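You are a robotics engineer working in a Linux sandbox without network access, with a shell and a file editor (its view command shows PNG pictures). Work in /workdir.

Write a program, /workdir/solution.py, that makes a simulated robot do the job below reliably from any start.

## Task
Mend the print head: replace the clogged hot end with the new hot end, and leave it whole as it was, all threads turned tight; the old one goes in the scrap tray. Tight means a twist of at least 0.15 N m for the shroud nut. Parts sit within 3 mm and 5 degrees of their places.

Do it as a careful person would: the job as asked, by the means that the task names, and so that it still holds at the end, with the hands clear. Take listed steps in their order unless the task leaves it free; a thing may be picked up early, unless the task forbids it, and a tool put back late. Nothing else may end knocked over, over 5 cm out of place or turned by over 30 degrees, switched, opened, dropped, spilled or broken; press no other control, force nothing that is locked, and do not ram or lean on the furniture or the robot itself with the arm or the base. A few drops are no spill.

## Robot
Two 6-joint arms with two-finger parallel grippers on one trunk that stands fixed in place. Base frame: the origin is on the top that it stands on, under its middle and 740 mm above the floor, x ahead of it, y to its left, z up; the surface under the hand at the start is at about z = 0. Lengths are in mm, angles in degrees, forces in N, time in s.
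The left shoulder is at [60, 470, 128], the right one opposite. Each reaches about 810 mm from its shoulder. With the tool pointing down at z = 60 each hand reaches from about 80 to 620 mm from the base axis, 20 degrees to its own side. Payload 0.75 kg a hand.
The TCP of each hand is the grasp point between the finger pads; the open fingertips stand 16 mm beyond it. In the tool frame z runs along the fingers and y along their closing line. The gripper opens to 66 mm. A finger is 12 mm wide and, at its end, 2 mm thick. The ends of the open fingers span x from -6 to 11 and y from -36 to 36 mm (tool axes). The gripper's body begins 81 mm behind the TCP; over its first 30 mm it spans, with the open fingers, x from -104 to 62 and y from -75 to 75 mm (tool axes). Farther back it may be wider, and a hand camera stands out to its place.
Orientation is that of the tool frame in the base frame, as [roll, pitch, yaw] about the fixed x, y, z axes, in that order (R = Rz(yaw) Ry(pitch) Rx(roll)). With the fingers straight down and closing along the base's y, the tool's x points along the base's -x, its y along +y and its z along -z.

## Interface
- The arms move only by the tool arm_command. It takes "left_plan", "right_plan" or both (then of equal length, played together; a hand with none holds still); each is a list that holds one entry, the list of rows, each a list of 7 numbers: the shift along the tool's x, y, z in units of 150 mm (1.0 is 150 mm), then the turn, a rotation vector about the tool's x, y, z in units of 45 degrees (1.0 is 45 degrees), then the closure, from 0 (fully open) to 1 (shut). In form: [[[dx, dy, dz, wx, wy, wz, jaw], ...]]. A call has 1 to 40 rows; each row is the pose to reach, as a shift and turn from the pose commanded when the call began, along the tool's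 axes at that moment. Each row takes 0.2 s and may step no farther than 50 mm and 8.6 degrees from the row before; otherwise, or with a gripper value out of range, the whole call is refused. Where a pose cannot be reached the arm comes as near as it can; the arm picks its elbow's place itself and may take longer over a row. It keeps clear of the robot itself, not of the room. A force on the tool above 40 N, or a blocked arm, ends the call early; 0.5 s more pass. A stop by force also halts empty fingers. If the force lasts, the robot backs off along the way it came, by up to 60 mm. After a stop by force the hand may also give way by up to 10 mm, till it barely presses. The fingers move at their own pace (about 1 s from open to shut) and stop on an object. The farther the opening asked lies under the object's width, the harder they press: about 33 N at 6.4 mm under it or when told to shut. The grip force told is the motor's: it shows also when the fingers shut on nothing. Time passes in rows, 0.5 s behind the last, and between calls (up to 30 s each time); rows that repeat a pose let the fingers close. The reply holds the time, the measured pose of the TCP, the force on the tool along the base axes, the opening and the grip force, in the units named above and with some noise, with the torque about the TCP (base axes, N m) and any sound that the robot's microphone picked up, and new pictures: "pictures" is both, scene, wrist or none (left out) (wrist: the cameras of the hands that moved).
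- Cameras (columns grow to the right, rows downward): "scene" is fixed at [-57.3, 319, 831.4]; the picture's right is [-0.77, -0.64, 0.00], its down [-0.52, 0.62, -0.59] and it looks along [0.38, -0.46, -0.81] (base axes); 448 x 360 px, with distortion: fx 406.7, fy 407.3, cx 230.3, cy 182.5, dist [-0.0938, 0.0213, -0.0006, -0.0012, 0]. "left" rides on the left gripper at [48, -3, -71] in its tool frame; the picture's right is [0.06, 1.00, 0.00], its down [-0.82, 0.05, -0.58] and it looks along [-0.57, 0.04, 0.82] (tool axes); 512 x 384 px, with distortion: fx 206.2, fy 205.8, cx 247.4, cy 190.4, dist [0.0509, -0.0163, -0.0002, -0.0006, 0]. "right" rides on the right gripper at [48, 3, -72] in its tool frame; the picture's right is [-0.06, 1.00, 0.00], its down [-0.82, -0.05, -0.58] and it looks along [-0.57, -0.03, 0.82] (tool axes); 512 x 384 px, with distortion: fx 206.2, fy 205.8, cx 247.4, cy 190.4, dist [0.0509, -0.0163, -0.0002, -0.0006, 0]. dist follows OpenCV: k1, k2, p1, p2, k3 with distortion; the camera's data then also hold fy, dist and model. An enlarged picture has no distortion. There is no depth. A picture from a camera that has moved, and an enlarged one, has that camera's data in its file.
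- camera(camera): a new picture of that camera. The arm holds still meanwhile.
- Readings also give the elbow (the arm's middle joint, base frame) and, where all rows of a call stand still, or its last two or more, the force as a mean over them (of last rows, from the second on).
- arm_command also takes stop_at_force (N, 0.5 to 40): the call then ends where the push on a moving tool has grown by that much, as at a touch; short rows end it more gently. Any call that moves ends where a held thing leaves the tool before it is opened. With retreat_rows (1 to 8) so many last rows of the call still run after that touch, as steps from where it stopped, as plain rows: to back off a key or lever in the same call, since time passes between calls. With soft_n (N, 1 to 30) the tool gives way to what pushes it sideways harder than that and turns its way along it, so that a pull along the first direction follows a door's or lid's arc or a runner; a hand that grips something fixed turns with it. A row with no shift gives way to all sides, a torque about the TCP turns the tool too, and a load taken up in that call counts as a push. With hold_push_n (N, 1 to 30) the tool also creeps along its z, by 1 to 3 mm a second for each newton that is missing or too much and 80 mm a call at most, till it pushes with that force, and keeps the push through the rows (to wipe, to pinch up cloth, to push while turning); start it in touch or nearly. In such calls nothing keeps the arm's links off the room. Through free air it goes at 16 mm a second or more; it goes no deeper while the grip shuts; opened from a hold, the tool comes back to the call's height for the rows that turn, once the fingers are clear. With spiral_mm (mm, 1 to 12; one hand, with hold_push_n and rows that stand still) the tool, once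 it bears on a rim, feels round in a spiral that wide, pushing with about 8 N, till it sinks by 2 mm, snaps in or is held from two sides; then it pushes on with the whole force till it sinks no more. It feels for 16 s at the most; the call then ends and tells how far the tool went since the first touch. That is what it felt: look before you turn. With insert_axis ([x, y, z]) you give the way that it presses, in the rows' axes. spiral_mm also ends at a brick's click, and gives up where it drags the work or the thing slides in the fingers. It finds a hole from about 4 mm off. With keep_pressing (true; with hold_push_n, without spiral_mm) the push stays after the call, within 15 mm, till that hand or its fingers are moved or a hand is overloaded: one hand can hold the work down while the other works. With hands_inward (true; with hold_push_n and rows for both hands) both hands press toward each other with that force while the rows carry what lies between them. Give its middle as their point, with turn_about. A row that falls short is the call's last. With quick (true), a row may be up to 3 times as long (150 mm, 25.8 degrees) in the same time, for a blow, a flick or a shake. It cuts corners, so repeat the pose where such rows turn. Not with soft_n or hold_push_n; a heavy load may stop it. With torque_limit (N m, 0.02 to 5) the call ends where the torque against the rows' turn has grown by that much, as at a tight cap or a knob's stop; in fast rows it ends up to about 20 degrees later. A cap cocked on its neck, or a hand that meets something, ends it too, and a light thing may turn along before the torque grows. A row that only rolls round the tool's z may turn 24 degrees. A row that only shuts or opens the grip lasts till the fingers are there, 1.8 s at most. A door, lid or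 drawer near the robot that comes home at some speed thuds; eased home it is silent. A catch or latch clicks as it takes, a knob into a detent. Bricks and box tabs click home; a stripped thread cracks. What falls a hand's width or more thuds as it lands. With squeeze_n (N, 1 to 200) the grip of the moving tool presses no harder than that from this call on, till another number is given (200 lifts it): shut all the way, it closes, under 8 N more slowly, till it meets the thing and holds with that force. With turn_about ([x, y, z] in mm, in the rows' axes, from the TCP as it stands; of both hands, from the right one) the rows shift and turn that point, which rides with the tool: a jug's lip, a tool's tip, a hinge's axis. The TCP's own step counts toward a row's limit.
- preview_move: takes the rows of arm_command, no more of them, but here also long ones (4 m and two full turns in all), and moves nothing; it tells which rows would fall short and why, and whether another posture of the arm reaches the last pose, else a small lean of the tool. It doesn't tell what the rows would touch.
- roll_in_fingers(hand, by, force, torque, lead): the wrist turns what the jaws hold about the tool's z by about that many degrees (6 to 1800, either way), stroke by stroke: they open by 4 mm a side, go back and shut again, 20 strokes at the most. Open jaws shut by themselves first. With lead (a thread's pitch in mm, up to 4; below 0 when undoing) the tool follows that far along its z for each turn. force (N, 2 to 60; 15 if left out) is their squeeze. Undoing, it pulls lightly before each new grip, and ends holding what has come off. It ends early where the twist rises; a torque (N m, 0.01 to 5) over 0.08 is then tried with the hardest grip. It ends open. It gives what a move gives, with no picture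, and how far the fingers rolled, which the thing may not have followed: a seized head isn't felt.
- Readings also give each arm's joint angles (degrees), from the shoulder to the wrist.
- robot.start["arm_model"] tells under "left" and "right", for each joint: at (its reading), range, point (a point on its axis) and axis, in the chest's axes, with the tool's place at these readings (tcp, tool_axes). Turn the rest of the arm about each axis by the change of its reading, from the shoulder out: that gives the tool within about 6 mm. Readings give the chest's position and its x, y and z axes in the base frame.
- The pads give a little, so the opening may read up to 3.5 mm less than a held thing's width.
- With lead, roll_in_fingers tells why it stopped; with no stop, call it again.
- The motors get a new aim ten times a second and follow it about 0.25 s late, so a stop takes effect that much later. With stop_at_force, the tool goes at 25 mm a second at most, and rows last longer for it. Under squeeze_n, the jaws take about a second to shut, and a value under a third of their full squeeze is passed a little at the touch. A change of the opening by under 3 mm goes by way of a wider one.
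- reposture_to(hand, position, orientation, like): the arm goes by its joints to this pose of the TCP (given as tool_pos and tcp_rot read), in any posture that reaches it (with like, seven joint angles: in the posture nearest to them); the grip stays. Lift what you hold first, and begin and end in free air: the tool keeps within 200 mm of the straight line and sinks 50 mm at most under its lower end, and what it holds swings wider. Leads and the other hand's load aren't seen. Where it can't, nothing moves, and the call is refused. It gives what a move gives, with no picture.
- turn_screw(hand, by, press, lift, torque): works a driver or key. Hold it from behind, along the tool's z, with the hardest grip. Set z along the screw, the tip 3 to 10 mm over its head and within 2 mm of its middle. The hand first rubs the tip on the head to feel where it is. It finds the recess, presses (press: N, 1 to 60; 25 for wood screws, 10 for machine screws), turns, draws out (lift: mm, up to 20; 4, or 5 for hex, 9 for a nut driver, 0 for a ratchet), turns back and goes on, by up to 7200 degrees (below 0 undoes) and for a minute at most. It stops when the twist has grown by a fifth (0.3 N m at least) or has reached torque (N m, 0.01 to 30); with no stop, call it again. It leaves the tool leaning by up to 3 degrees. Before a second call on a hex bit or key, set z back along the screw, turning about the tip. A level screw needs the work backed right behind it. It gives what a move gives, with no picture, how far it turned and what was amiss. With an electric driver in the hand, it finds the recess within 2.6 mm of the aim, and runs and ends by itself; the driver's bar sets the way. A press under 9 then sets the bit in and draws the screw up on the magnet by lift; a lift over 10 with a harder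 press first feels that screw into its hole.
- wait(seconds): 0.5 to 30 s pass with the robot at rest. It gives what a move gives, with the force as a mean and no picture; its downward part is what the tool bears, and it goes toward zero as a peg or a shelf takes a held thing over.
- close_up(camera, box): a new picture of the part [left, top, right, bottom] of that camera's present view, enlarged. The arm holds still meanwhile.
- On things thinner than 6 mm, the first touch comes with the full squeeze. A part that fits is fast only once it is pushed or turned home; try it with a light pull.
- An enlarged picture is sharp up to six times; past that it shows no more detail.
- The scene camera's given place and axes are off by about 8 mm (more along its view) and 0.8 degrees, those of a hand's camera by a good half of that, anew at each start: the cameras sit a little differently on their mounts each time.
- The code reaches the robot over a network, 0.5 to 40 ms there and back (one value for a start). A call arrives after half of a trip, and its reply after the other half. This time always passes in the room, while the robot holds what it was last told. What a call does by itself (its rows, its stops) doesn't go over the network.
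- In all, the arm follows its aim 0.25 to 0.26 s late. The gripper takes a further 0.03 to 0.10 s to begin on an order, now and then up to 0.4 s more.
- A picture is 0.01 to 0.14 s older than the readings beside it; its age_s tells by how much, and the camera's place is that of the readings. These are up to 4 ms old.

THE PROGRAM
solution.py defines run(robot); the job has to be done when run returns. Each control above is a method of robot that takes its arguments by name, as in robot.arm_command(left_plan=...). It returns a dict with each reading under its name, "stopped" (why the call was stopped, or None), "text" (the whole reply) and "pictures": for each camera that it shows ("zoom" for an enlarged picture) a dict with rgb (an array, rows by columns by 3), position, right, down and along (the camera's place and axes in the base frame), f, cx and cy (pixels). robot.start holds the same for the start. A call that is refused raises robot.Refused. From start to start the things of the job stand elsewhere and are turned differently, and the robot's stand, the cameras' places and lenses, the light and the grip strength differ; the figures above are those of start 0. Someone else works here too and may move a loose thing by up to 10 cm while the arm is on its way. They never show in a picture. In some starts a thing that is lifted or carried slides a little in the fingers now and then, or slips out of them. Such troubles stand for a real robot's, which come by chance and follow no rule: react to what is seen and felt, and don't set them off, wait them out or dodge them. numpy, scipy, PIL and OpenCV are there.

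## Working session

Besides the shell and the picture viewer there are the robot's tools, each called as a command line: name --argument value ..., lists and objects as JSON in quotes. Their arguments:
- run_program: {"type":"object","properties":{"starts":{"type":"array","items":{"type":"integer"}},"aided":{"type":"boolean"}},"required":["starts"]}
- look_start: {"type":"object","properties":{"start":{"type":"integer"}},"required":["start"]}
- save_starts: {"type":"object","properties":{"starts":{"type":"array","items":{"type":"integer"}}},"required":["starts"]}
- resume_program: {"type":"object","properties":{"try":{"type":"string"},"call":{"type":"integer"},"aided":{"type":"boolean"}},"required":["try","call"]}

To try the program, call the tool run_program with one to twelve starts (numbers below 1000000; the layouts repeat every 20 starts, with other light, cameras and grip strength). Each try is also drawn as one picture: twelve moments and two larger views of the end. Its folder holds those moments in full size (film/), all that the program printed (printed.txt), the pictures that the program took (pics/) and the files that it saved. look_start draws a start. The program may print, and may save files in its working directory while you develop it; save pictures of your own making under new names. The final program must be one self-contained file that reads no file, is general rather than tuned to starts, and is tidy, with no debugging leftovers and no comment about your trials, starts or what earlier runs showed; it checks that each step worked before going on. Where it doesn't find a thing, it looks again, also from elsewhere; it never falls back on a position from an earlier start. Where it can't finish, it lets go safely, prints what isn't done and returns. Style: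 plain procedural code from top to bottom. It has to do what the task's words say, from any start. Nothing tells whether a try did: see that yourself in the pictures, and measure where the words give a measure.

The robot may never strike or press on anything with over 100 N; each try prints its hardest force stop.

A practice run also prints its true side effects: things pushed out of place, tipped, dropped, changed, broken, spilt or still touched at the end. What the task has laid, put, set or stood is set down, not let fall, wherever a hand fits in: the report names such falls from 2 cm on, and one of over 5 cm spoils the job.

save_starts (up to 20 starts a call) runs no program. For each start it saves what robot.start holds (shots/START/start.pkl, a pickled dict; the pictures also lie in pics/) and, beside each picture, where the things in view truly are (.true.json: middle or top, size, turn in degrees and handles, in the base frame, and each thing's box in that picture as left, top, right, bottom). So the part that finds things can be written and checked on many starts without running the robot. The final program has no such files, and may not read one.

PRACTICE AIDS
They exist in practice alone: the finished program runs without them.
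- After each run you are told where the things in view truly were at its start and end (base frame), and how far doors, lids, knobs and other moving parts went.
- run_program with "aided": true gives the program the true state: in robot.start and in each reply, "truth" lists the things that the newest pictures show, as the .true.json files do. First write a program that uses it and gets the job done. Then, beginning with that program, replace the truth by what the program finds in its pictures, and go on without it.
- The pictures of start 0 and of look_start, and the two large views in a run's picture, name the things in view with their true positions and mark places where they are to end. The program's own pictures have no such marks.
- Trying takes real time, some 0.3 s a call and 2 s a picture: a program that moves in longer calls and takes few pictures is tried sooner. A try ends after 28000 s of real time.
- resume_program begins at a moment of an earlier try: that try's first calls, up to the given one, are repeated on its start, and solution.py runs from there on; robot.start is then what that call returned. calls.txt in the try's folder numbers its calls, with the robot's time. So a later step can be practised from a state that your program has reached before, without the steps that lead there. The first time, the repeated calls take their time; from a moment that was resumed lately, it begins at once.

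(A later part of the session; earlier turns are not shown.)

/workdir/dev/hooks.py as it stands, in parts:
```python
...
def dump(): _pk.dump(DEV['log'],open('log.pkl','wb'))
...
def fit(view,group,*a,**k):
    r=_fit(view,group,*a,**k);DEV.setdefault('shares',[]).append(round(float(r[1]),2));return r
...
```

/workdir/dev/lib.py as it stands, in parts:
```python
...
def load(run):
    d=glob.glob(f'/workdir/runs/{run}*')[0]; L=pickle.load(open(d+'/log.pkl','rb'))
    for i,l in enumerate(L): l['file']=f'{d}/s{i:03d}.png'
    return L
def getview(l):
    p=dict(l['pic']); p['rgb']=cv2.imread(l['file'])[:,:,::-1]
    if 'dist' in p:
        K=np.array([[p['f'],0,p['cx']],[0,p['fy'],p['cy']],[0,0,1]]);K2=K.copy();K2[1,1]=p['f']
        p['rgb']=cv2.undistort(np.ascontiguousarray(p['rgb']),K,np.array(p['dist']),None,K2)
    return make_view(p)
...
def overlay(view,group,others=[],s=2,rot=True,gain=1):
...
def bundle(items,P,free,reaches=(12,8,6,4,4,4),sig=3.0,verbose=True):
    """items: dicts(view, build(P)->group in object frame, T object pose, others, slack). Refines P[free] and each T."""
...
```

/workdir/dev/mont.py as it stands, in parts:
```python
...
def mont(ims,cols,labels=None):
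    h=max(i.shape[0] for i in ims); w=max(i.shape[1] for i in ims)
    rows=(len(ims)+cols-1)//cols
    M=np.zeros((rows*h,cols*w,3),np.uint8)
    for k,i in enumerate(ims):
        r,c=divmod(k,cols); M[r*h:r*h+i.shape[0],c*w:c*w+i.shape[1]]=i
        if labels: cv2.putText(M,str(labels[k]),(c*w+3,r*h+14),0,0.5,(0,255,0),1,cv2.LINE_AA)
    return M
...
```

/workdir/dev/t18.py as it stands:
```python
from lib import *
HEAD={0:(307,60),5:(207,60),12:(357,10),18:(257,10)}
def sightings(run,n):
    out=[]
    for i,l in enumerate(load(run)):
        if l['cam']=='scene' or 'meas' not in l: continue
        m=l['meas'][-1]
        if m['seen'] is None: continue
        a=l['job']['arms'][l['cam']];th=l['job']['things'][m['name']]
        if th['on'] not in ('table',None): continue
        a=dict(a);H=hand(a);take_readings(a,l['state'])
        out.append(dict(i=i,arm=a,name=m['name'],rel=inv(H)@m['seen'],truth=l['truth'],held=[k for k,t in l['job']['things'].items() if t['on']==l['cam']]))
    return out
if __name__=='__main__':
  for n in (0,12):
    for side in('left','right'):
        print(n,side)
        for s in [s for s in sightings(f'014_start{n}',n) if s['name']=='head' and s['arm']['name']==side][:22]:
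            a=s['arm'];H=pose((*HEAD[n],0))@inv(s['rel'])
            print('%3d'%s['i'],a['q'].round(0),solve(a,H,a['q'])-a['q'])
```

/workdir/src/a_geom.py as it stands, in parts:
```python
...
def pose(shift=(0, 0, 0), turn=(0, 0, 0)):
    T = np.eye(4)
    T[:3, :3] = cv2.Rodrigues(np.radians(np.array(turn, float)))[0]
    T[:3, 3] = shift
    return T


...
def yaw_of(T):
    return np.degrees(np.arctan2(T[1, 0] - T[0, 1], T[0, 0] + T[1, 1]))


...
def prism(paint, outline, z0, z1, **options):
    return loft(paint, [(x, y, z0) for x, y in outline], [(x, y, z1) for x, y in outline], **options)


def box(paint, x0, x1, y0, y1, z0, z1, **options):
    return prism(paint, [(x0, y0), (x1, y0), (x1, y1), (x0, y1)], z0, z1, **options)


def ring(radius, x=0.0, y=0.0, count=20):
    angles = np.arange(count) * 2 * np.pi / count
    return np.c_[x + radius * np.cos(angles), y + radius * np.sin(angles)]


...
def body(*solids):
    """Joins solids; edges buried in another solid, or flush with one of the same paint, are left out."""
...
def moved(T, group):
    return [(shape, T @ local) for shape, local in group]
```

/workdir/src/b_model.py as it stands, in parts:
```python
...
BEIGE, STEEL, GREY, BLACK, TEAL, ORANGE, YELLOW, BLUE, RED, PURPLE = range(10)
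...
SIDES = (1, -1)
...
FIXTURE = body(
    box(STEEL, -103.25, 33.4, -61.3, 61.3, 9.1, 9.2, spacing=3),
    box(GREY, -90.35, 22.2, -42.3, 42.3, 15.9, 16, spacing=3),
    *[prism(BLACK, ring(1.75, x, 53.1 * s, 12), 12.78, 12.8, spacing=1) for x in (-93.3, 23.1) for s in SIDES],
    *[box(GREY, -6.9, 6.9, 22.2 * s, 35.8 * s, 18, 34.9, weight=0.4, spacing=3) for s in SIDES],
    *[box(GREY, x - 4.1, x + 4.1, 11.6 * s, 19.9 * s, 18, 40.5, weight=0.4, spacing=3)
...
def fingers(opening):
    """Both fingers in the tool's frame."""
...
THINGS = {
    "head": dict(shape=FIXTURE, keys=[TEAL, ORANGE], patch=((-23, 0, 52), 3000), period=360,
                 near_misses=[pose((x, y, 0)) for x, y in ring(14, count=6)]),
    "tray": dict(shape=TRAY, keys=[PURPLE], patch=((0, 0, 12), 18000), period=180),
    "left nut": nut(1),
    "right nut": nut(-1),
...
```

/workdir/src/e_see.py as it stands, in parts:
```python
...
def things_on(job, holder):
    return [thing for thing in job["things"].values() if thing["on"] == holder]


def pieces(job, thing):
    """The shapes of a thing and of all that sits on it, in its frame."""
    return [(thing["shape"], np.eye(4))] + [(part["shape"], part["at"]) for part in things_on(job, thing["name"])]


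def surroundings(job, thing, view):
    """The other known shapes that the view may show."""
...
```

```bash
cd /workdir && cat runs/014_start12/notes.txt | cut -c1-170 | grep -B7 '!! mount\|mount ===' | grep -v 'head(table)' | head -64; grep -A8 '^\[324' runs/014_start0/notes.txt | cut -c1-150;  grep -B5 'mount ===' runs/014_start0/notes.txt | grep 'F\[\|===\|settle' | cut -c1-150
```

```text
[246 486s] move r [328.9  12.6  50.4] [  0.1   0.3 179.8] err [-0.8 -0.4 -1.5] 
[251 492s] settle err [1.  0.4 0.1] [ 0.1 -0.3 -0.1]
[252 494s] move r [330.4  13.4  45.3] [ -0.7  -0.3 179.8] err [-0.1  0.1  6.4] F[-3.1, -6.4, 4.5] T[-0.16, -0.14, 0.04] op 21.3 ff 19.0
[254 498s] move r [330.   14.6  79.1] [ -0.7  -1.  179.9] err [-0.2  0.1  1.6] 
[256 498s] measure #66 new hot end(head) 0.84 0.84 0.63 0.84 o0.93 -> [-0.8 -0.2  0.7] [ 0.2 -3.6 -0. ]
[256 498s] !! mount the new hot end isn't seated
--
[286 549s] move l [359.2   7.9  96.9] [  0.9  -1.4 -90.3] err [-0.4 -1.6  1.3] 
[289 553s] settle err [-0.5 -0.  -0.8] [ 0.4 -0.4  0. ]
[290 555s] move l [359.4   9.6  81.6] [  1.5  -0.8 -90.1] err [ 0.4  0.3 -2. ] F[3.0, -2.9, 1.5] T[0.08, 0.12, -0.01] op 13.0 ff 18.7
[291 558s] move l [359.6   9.5  57. ] [  1.4  -0.8 -90. ] err [ 0.1 -0.1  3.9] F[-2.1, 2.4, 4.9] T[0.01, 0.04, -0.02] op 13.0 ff 18.6
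[293 561s] move l [363.5  11.6  83.8] [  1.9  -0.8 -89.6] err [-0.4  0.7 -4.8] 
[295 561s] measure #74 clamp(head) 0.88 o0.94 -> [ 0.1 -0.7 -0.4] [ 0.1  0.4 -0.2]
[295 561s] mount === left clamp on head [-0.  -0.5 -0.4] [0.6 0.3 0.2]
--
[324 604s] move l [323.8  13.2  64.1] [  0.1  -0.4 179.5] err [-2.8  0.2 -2.4] 
[325 606s] move l [325.2  12.1  65.6] [ -0.4   0.1 179.5] err [-1.4 -0.9 -0.9] 
[327 608s] settle err [-0.   0.1 -0.5] [ 0.3 -0.5  0.1]
[328 610s] move l [326.7  12.1  59.3] [ -1.1  -0.3 179.6] err [ 0.3 -0.8  3.8] F[-1.8, 2.9, 0.5] T[-0.09, -0.07, -0.02] op 39.0 ff 18.4
[330 613s] move l [326.6  12.4  88.8] [ -1.2  -0.3 179.6] err [-0.1  0.9 -2.2] 
[332 613s] measure #84 fan(head) 0.93 o0.86 -> [ 0.   0.2 -0.2] [0.1 0.8 0. ]
[332 613s] mount === left fan on head [-0.1 -0.5 -0.4] [0.4 0.2 0. ]
--
[354 647s] move l [332.9  12.   78.8] [ -0.4  -0.1 179.8] err [-0.8 -0.9 -1.3] 
[354 647s] settle err [-0.8 -0.9 -1.3] [-0.   0.1  0.1]
[355 649s] move l [334.1  12.5  66.3] [ -0.2  -0.5 179.9] err [ 1.1  0.5 -1.8] F[-0.3, 1.5, -0.4] T[-0.06, 0.04, 0.01] op 51.2 ff 17.4
[356 651s] move l [333.9  12.1  57.7] [ -0.4  -0.3 179.9] err [-0.2 -0.4  4. ] F[-1.4, 3.1, 3.8] T[0.07, -0.02, -0.02] op 51.2 ff 17.0
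[358 654s] move l [334.4  11.3  90.6] [   0.4    0.1 -179.8] err [0.3 0.1 0.9] 
[360 654s] measure #92 shroud(head) 0.84 0.84 0.84 0.84 o0.93 -> [-0.2  0.3 -0.6] [ 0.3 -0.8  0.2]
[360 654s] mount === left shroud on head [ 0.1 -0.4 -0.6] [ 0.3 -0.7  0.3]
--
[376 684s] move l [359.5  40.1  94.4] [ -0.5   0.5 -38.8] err [-1.4 -1.   0.9] 
[379 689s] move l [360.8  39.5  93.3] [ -0.8   0.1 -39.3] err [-0.1 -1.6 -0.3] 
[380 690s] settle err [ 0.1  0.1 -0.1] [ 0.1 -0.2  0.2]
[381 692s] move l [361.4  40.5  80.9] [ -0.8   0.  -39.2] err [ 0.4 -0.6  4.8] F[-2.3, 1.9, 1.4] T[-0.1, -0.09, 0.01] op 21.1 ff 18.2
[383 696s] move l [362.   40.4 113.1] [ -0.7  -0.1 -38.9] err [-0.2  0.2  0.6] 
[385 696s] measure #100 left nut(head) 0.91 o0.82 -> [-1.6  0.2 -0.1] [ 0.1  0.5 -8. ]
[385 696s] mount === left left nut on head [-0.4  0.8  5.7] [  0.1   0.2 -68.5]
--
[414 742s] move r [361.3 -13.4  96. ] [-0.4 -0.5 73.6] err [1.4 1.9 0.9] 
[415 743s] move r [359.4 -16.5  94.3] [-0.7  0.3 73.4] err [-0.5 -1.1 -0.8] 
[416 744s] settle err [-0.7  0.6 -0.3] [0.2 0.2 0.2]
[417 747s] move r [359.9 -14.1  81. ] [-0.2 -0.1 73.6] err [0.6 0.6 3.4] F[-1.6, -2.1, 1.4] T[0.08, 0.0, -0.02] op 21.1 ff 19.0
[419 750s] move r [360.3 -12.7 111.6] [-0.  -0.5 73.7] err [-0.3  0.8  0.3] 
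[421 750s] measure #108 right nut(head) 0.91 o0.87 -> [-1.1  0.2  2.3] [-0.7  0.8 -0.8]
[421 750s] !! mount the right nut isn't seated
[324 607s] settle err [-0.2 -0.1  0.5] [-0.2  0.4 -0. ]
[325 609s] move l [279.6  66.7  41.4] [  4.4   1.3 178.5] err [-0.4 -0.3  4.3] F[-0.5, 1.1, 8.5] T[0.28, 0.15, 0.02] op 21.3 ff 18.9
[327 613s] move l [279.5  66.9  72. ] [  4.5   1.  178.4] err [ 0.3  0.6 -1.5] 
[328 613s] measure #83 head(table) 0.82 0.82 0.39 0.17 0.13 0.28 0.12 0.19 -> [0.3 0.1 0. ] [-0.1  0.2  0. ]
[329 613s] measure #84 new hot end(head) 0.81 0.81 0.61 0.82 o0.94 -> [-0.1  0.2 -1.1] [ 0.6 -0.6  0.1]
[329 613s] mount === left new hot end on head [-0.1 -0.1 -0.9] [ 0.2  0.1 -0.2]
[329 613s] CHECKPOINT clamp head
[330 621s] move l [163.1 191.5  73.8] [ -0.3  -0.5 -46.4] err [-0.6 -1.2  1.8] 
[331 621s] measure #85 clamp(table) 0.94 o0.96 -> [ 1.2 -0.3 -2.3] [ 0.1 -0.3 -0.1]
[324 607s] settle err [-0.2 -0.1  0.5] [-0.2  0.4 -0. ]
[325 609s] move l [279.6  66.7  41.4] [  4.4   1.3 178.5] err [-0.4 -0.3  4.3] F[-0.5, 1.1, 8.5] T[0.28, 0.15, 0.02] op 21.3 ff 18.9
[329 613s] mount === left new hot end on head [-0.1 -0.1 -0.9] [ 0.2  0.1 -0.2]
[360 660s] move l [307.6  62.   83.3] [ -0.5  -1.6 -91.9] err [-0.8 -0.5 -0.5] F[-0.5, -0.6, -1.3] T[-0.07, -0.11, 0.02] op 13.2 ff 19.5
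[361 663s] move l [307.9  61.6  57.1] [ -0.7  -1.9 -91.9] err [ 0.2 -0.4  3.8] F[1.1, -4.2, 6.1] T[0.29, 0.08, 0.01] op 13.2 ff 19.1
[365 667s] mount === left clamp on head [-0.3  0.5  0.5] [ 1.6 -0.5 -0.3]
[402 718s] settle err [-0.3  0.3 -1. ] [0.2 0.2 0.1]
[403 720s] move l [276.5  66.9  58.6] [  1.   -1.  178.8] err [ 0.  -0.2  3.7] F[-1.5, 4.2, -0.1] T[-0.17, -0.03, 0.04] op 39.0 ff 17.8
[407 724s] mount === left fan on head [-0.5  0.1  0.1] [-0.2 -0.5  0.2]
[429 756s] move l [280.6  67.1  69.5] [  4.1  -0.3 178.5] err [-1.1  0.3 -1.2] F[-0.7, 2.8, -0.8] T[-0.11, -0.12, 0.07] op 51.3 ff 18.6
[430 758s] move l [281.1  67.1  59.7] [  3.9  -0.  178.5] err [ 0.5 -0.   3.4] F[0.2, 1.0, 3.9] T[0.17, -0.04, 0.02] op 51.3 ff 19.2
[434 761s] mount === left shroud on head [-0.2  0.2  0.1] [-0.2 -1.3  0.2]
```

```bash
cd /workdir/dev && cat > t22.py <<'EOF'
from t18 import *
def mkjob(l):
    st=l['job'];job=dict(things={n:dict(THINGS[n],**st['things'][n]) for n in st['things']},arms={k:dict(a) for k,a in st['arms'].items()},**st['rest'])
    v=getview(l);v['T']=l['T']
    if l['cam']!='scene': a=job['arms'][l['cam']];v['fingers']=[(fingers(a['opening']),inv(a['mount']))]
    return job,v
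if __name__=='__main__':
  R={}
  for n in (0,5,12,18):
    L=load(f'014_start{n}')
    for i,l in enumerate(L):
        if 'meas' not in l: continue
        m=l['meas'][-1];nm=m['name']
        if m['seen'] is None or l['job']['things'][nm]['on']!='head' or i>52: continue
        job,v=mkjob(L[i-1]);head=job['things']['head']
        for t in things_on(job,'head'): t['at']=t['home']@pose(turn=(0,0,22.5 if t.get('threaded') and len(sys.argv)>1 else 0))
        sh,s1,_=fit(v,moved(L[i-1]['meas'][-1]['seen'],pieces(job,head)),surroundings(job,head,v),head['at'],[5,5,5,2,2,2],(8,5,3));seen=sh@L[i-1]['meas'][-1]['seen']
        _,v2=mkjob(l);v2['T']=head['at']@inv(seen)@v['T'];t=job['things'][nm]
        g=v2['T']@inv(l['T'])@m['seen']
        sh,s2,_=fit(v2,[(t['shape'],g)],surroundings(job,t,v2),g,[5,5,5,2,2,2],(8,5,3))
        e=inv(head['at']@pose(t['home'][:3,3]))@sh@g
        R.setdefault(nm[-3:],[]).append(np.r_[n,i,e[:3,3],e[1,2]*-57.3,e[0,2]*57.3,yaw_of(e),s1,s2])
  for k,r in R.items():
    r=np.array(r)
    if k=='nut': print(r)
    print(k,len(r),r[:,2:].mean(0),r[:,2:8].std(0))
EOF
python t22.py
```

```text
[[ 0.   19.   -0.66  0.23  1.02  0.16  0.15 44.99  0.81  0.94]
 [ 0.   21.   -0.68 -0.1   0.9   0.18  0.01 44.9   0.83  0.9 ]
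 [ 0.   25.   -0.75  0.12  1.04  0.26  0.17 45.09  0.84  0.99]
 [ 0.   27.   -0.56 -0.21  1.16 -0.01 -0.1  44.99  0.87  0.96]
 [ 5.   19.   -0.7   0.3   1.07  0.15  0.11 44.98  0.84  0.95]
 [ 5.   21.   -0.66 -0.22  0.35  0.07  0.06 45.18  0.84  0.92]
 [ 5.   25.   -0.72  0.2   1.11  0.2   0.02 45.07  0.85  0.96]
 [ 5.   27.   -0.67 -0.28  1.23  0.05 -0.15 45.01  0.88  0.95]
 [12.   21.   -0.7  -0.08  1.18 -0.27 -0.07 44.92  0.8   0.95]
 [12.   23.   -0.66 -0.13  1.14  0.44 -0.13 45.17  0.83  0.89]
 [12.   27.   -0.68  0.12  1.07 -0.05  0.36 45.08  0.79  0.95]
 [12.   29.   -0.56 -0.17  1.05  0.09  0.04 45.09  0.82  0.94]
 [18.   19.   -0.73 -0.2   1.15  0.05  0.07 44.96  0.83  0.95]
 [18.   21.   -0.64 -0.14  1.05  0.26 -0.24 45.01  0.86  0.91]]
nut 14 [-0.67 -0.04  1.04  0.11  0.02 45.03  0.83  0.94] [0.05 0.19 0.21 0.16 0.15 0.08]
oud 6 [ 0.26  0.09 -0.15  0.11 -0.86 -0.01  0.85  0.85] [0.05 0.1  0.22 0.07 0.11 0.03]
fan 6 [-0.01 -0.03  0.02  0.05  0.23  0.    0.89  0.96] [0.01 0.04 0.07 0.03 0.1  0.05]
amp 6 [-0.05  0.14  0.49  1.89  0.57 -0.03  0.88  0.92] [0.15 0.5  0.54 0.97 0.54 0.21]
end 4 [-0.04  0.03 -0.02  0.11  0.15 -0.08  0.9   0.9 ] [0.05 0.05 0.12 0.1  0.07 0.09]
```

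```bash
cd /workdir/dev && cat > t23.py <<'EOF'
from t22 import *
ims=[]
for run,i in (('014_start0',26),('014_start0',36),('014_start0',114),('014_start12',44)):
    l=load(run)[i];job,v=mkjob(l);head=job['things']['head'];m=l['meas'][-1]
    T=m['seen'] if m['name']=='head' else head['at']
    ims.append(overlay(v,moved(T,pieces(job,head)),surroundings(job,head,v),gain=1.3))
cv2.imwrite('m1.png',cv2.resize(mont(ims,2,list(range(4))),None,fx=.75,fy=.75,interpolation=cv2.INTER_AREA))
EOF
python t23.py
```

```text
(no output)
```

View /workdir/dev/m1.png

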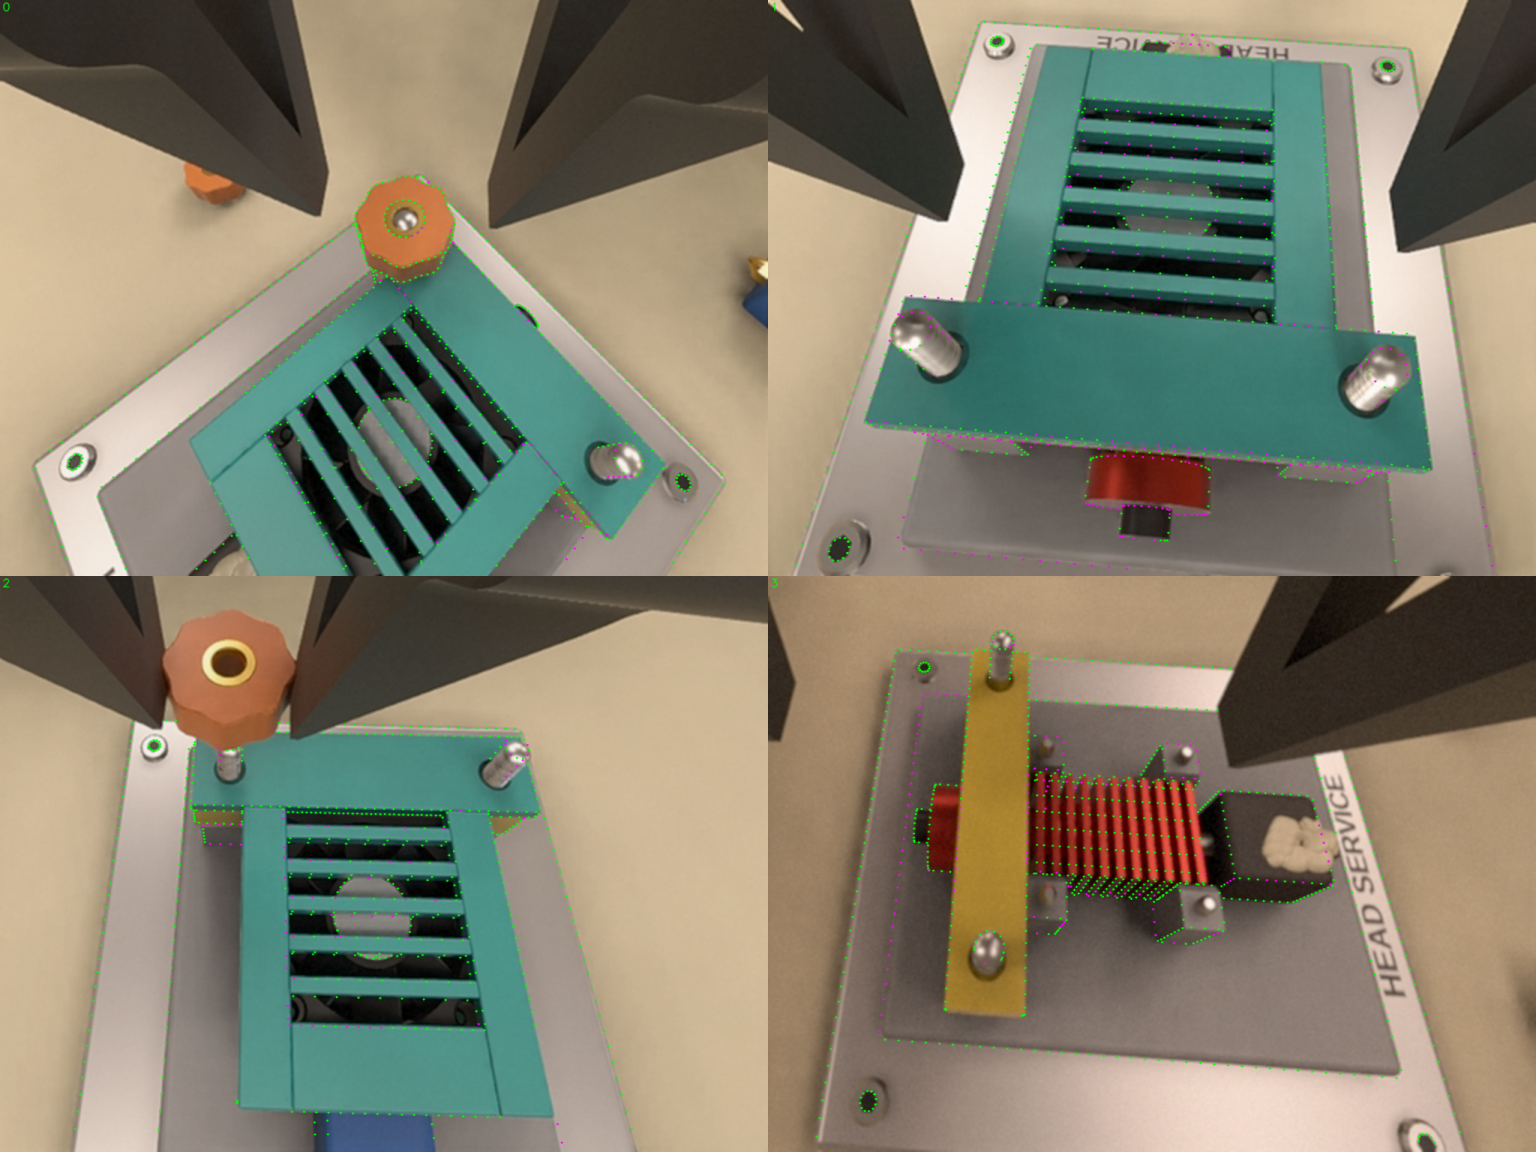

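```bash
cd /workdir/dev && cat > t24.py <<'EOF'
from t22 import *
P=dict(px0=-103.25,px1=33.4,py=61.3,pz=9.2,gx0=-90.35,gx1=22.2,gy=42.3,gz=16,bx0=-93.3,bx1=23.1,by=53.1,bz=12.8,
 n_r=10.44,n_a=.45,n_z0=4.4,n_z1=13.6,n_c=7,n_i=4.44,n_iz=14,n_z=55,
 s_x0=-35.4,s_x1=-23.7,s_y=26,s_z0=13.4,s_z1=16.7,s_b0=14.6,s_b1=31.6,s_by=37,s_bz0=13.2,s_bz1=17,s_yi=17.3,s_k0=-19.2,s_k1=-16.6,s_kp=6.85,s_w1=12.4,s_wz=.3,
 p_on=0.,p_off=-.8,s_dz=0.,c_x=7,c_y=37,c_z=15.9,c_z0=35.1,f_h=7.7,f_hz=10,st_r=2.4,st_z=68.2,st_t=70.2,h_r=3.4,c_h=3.3)
def fixture(p): return body(
    box(STEEL,p['px0'],p['px1'],-p['py'],p['py'],p['pz']-.1,p['pz'],spacing=3),box(GREY,p['gx0'],p['gx1'],-p['gy'],p['gy'],p['gz']-.1,p['gz'],spacing=3),
    *[prism(BLACK,ring(1.75,x,p['by']*s,12),p['bz']-.02,p['bz'],spacing=1) for x in (p['bx0'],p['bx1']) for s in SIDES],
    *FIXTURE['solids'][6:12],
    *[prism(GREY,ring(p['st_r'],0,29*s,12),35,p['st_z'],weight=.3,spacing=3) for s in SIDES])
def nutb(p): return body(prism(ORANGE,ring(p['n_r']+p['n_a']*np.cos(np.arange(48)*np.pi/3),count=48),p['n_z0'],p['n_z1']),prism(ORANGE,ring(p['n_c']),0,p['n_z0']+.1),prism(YELLOW,ring(p['n_i']),p['n_iz'],p['n_iz']+.02))
def shroud(p):
    z=p['s_z0'],p['s_z1'];y=p['s_y']
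    return body(box(TEAL,p['s_x0'],p['s_x1'],-y,y,*z),box(TEAL,p['s_x0']+.6,-32.4,-23,23,4,16),box(TEAL,p['s_b0'],p['s_b1'],-p['s_by'],p['s_by'],p['s_bz0'],p['s_bz1']),
    *[box(TEAL,p['s_x0']+.6,p['s_w1'],y*s,23.6*s,p['s_wz'],16) for s in SIDES],*[box(TEAL,p['s_x0'],p['s_b0']+.5,y*s,p['s_yi']*s,*z) for s in SIDES],
    *[box(TEAL,p['s_k0']+p['s_kp']*k,p['s_k1']+p['s_kp']*k,-18,18,*z,spacing=4) for k in range(5)])
def clamp(p): return body(box(YELLOW,-p['c_x'],p['c_x'],-p['c_y'],p['c_y'],0,p['c_z']))
def fan(p): return body(box(BLACK,-20,20,-20,20,0,10),prism(STEEL,ring(p['f_h']),10,10.02))
B={}
def builder(names):
    if names not in B:
        def b(p):
            on=any('nut' in n for n in names);g=[(fixture(p),np.eye(4))]
            for n in names:
                if 'nut' in n: g.append((nutb(p),pose((0,THINGS[n]['home'][1,3],p['n_z']))))
                elif n=='shroud': g.append((shroud(p),pose((-7,0,51+p['s_dz']),(0,p['p_on' if on else 'p_off'],0))@pose((-16,0,-13))))
                elif n=='clamp': g.append((clamp(p),pose((0,0,p['c_z0']))))
                elif n=='fan': g.append((fan(p),THINGS[n]['home']))
                else: g.append((THINGS[n]['shape'],THINGS[n]['home']))
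            return g
        B[names]=b
    return B[names]
ONE=dict(nut=lambda p:[(nutb(p),np.eye(4))],oud=lambda p:[(shroud(p),np.eye(4))],amp=lambda p:[(clamp(p),np.eye(4))])
items=[]
for n in (0,5,12,18):
    for i,l in enumerate(load(f'014_start{n}')):
        if 'meas' not in l or l['cam']=='scene' or i>(21 if n==18 else 52): continue
        m=l['meas'][-1];nm=m['name']
        if m['seen'] is None: continue
        job,v=mkjob(l);t=job['things'][nm];names=tuple(t['name'] for t in things_on(job,'head'))
        if nm=='head': items.append(dict(view=v,build=builder(names),T=m['seen'],others=surroundings(job,t,v)))
        elif t['on']=='head' and nm[-3:] in ONE: items.append(dict(view=v,build=builder(names),T=job['things']['head']['at'],slack=[1,1,1,.5,.5,.5]))
        elif nm[-3:] in ONE: items.append(dict(view=v,build=ONE[nm[-3:]],T=m['seen'],slack=[5,5,5,2,2,5],others=surroundings(job,t,v)))
print(len(items))
free=[k for k in P if k not in('n_z','s_dz','f_hz','st_t','h_r','c_h','gz')]
P2=bundle(items,P,free,reaches=(8,6,4,4,3),sig=1.0)
pickle.dump(P2,open('P3.pkl','wb'))
EOF
time python t24.py
```

```text
100
px0=-103.47, px1=33.63, py=61.51, pz=9.14, gx0=-90.50, gx1=22.20, gy=42.18, bx0=-93.25, bx1=23.12, by=53.11, bz=13.06, n_r=10.49, n_a=0.47, n_z0=4.19, n_z1=13.67, n_c=8.32, n_i=4.42, n_iz=14.00, s_x0=-35.18, s_x1=-23.01, s_y=25.94, s_z0=14.07, s_z1=17.17, s_b0=14.94, s_b1=31.97, s_by=37.06, s_bz0=13.10, s_bz1=16.79, s_yi=17.05, s_k0=-18.99, s_k1=-15.94, s_kp=6.85, s_w1=12.66, s_wz=0.03, p_on=-0.10, p_off=-1.04, c_x=7.01, c_y=36.98, c_z=15.89, c_z0=35.26, f_h=7.77, st_r=2.59, st_z=68.51
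sd [0.05 0.03 0.03 0.07 0.05 0.04 0.02 0.06 0.03 0.03 0.08 0.01 0.01 0.07 0.05 0.06 0.01 0.06 0.03 0.03 0.01 0.07 0.06 0.02 0.02 0.02 0.09 0.06 0.02 0.03 0.03 0.01 0.06 0.15 0.13 0.09 0.01 0.03 0.18 0.12 0.02 0.02 0.1 ]
share [0.9  0.81 0.75 0.87 0.83 0.87 0.84 0.83 0.9  0.91 0.86 0.93 0.86 0.85 0.81 0.88 0.82 0.82 0.81 0.84 0.81 0.89 0.84 0.85 0.82 0.86 0.83 0.89 0.98 0.87 0.93 0.83 0.85 0.9  0.81 0.88 0.84 0.78 0.87 0.94 0.89 0.93 0.9
 0.72 0.85 0.86 0.84 0.82 0.83 0.86 0.8  0.88 0.84 0.86 0.81 0.86 0.82 0.85 0.95 0.88 0.86 0.75 0.87 0.78 0.81 0.89 0.8  0.9  0.8  0.78 0.84 0.87 0.86 0.88 0.83 0.74 0.85 0.88 0.89 0.86 0.86 0.67 0.79 0.9  0.86 0.84
 0.8  0.84 0.84 0.93 1.   0.88 0.83 0.91 0.81 0.82 0.9  0.82 0.89 0.85]
rms [0.44 0.43 0.46 0.48 0.49 0.54 0.45 0.53 0.25 0.41 0.43 0.41 0.43 0.48 0.39 0.45 0.52 0.49 0.52 0.56 0.54 0.41 0.44 0.41 0.43 0.4  0.42 0.39 0.24 0.44 0.43 0.47 0.48 0.44 0.46 0.52 0.47 0.42 0.33 0.38 0.4  0.4  0.33
 0.57 0.34 0.48 0.55 0.51 0.51 0.6  0.59 0.47 0.5  0.42 0.48 0.42 0.47 0.32 0.3  0.45 0.46 0.51 0.44 0.45 0.43 0.4  0.49 0.47 0.46 0.37 0.36 0.44 0.47 0.45 0.45 0.5  0.38 0.46 0.48 0.47 0.49 0.83 0.53 0.38 0.39 0.43
 0.46 0.45 0.45 0.35 0.28 0.4  0.43 0.42 0.47 0.48 0.43 0.44 0.5  0.42]
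real	1m8.340s
user	1m10.201s
sys	0m0.408s
```

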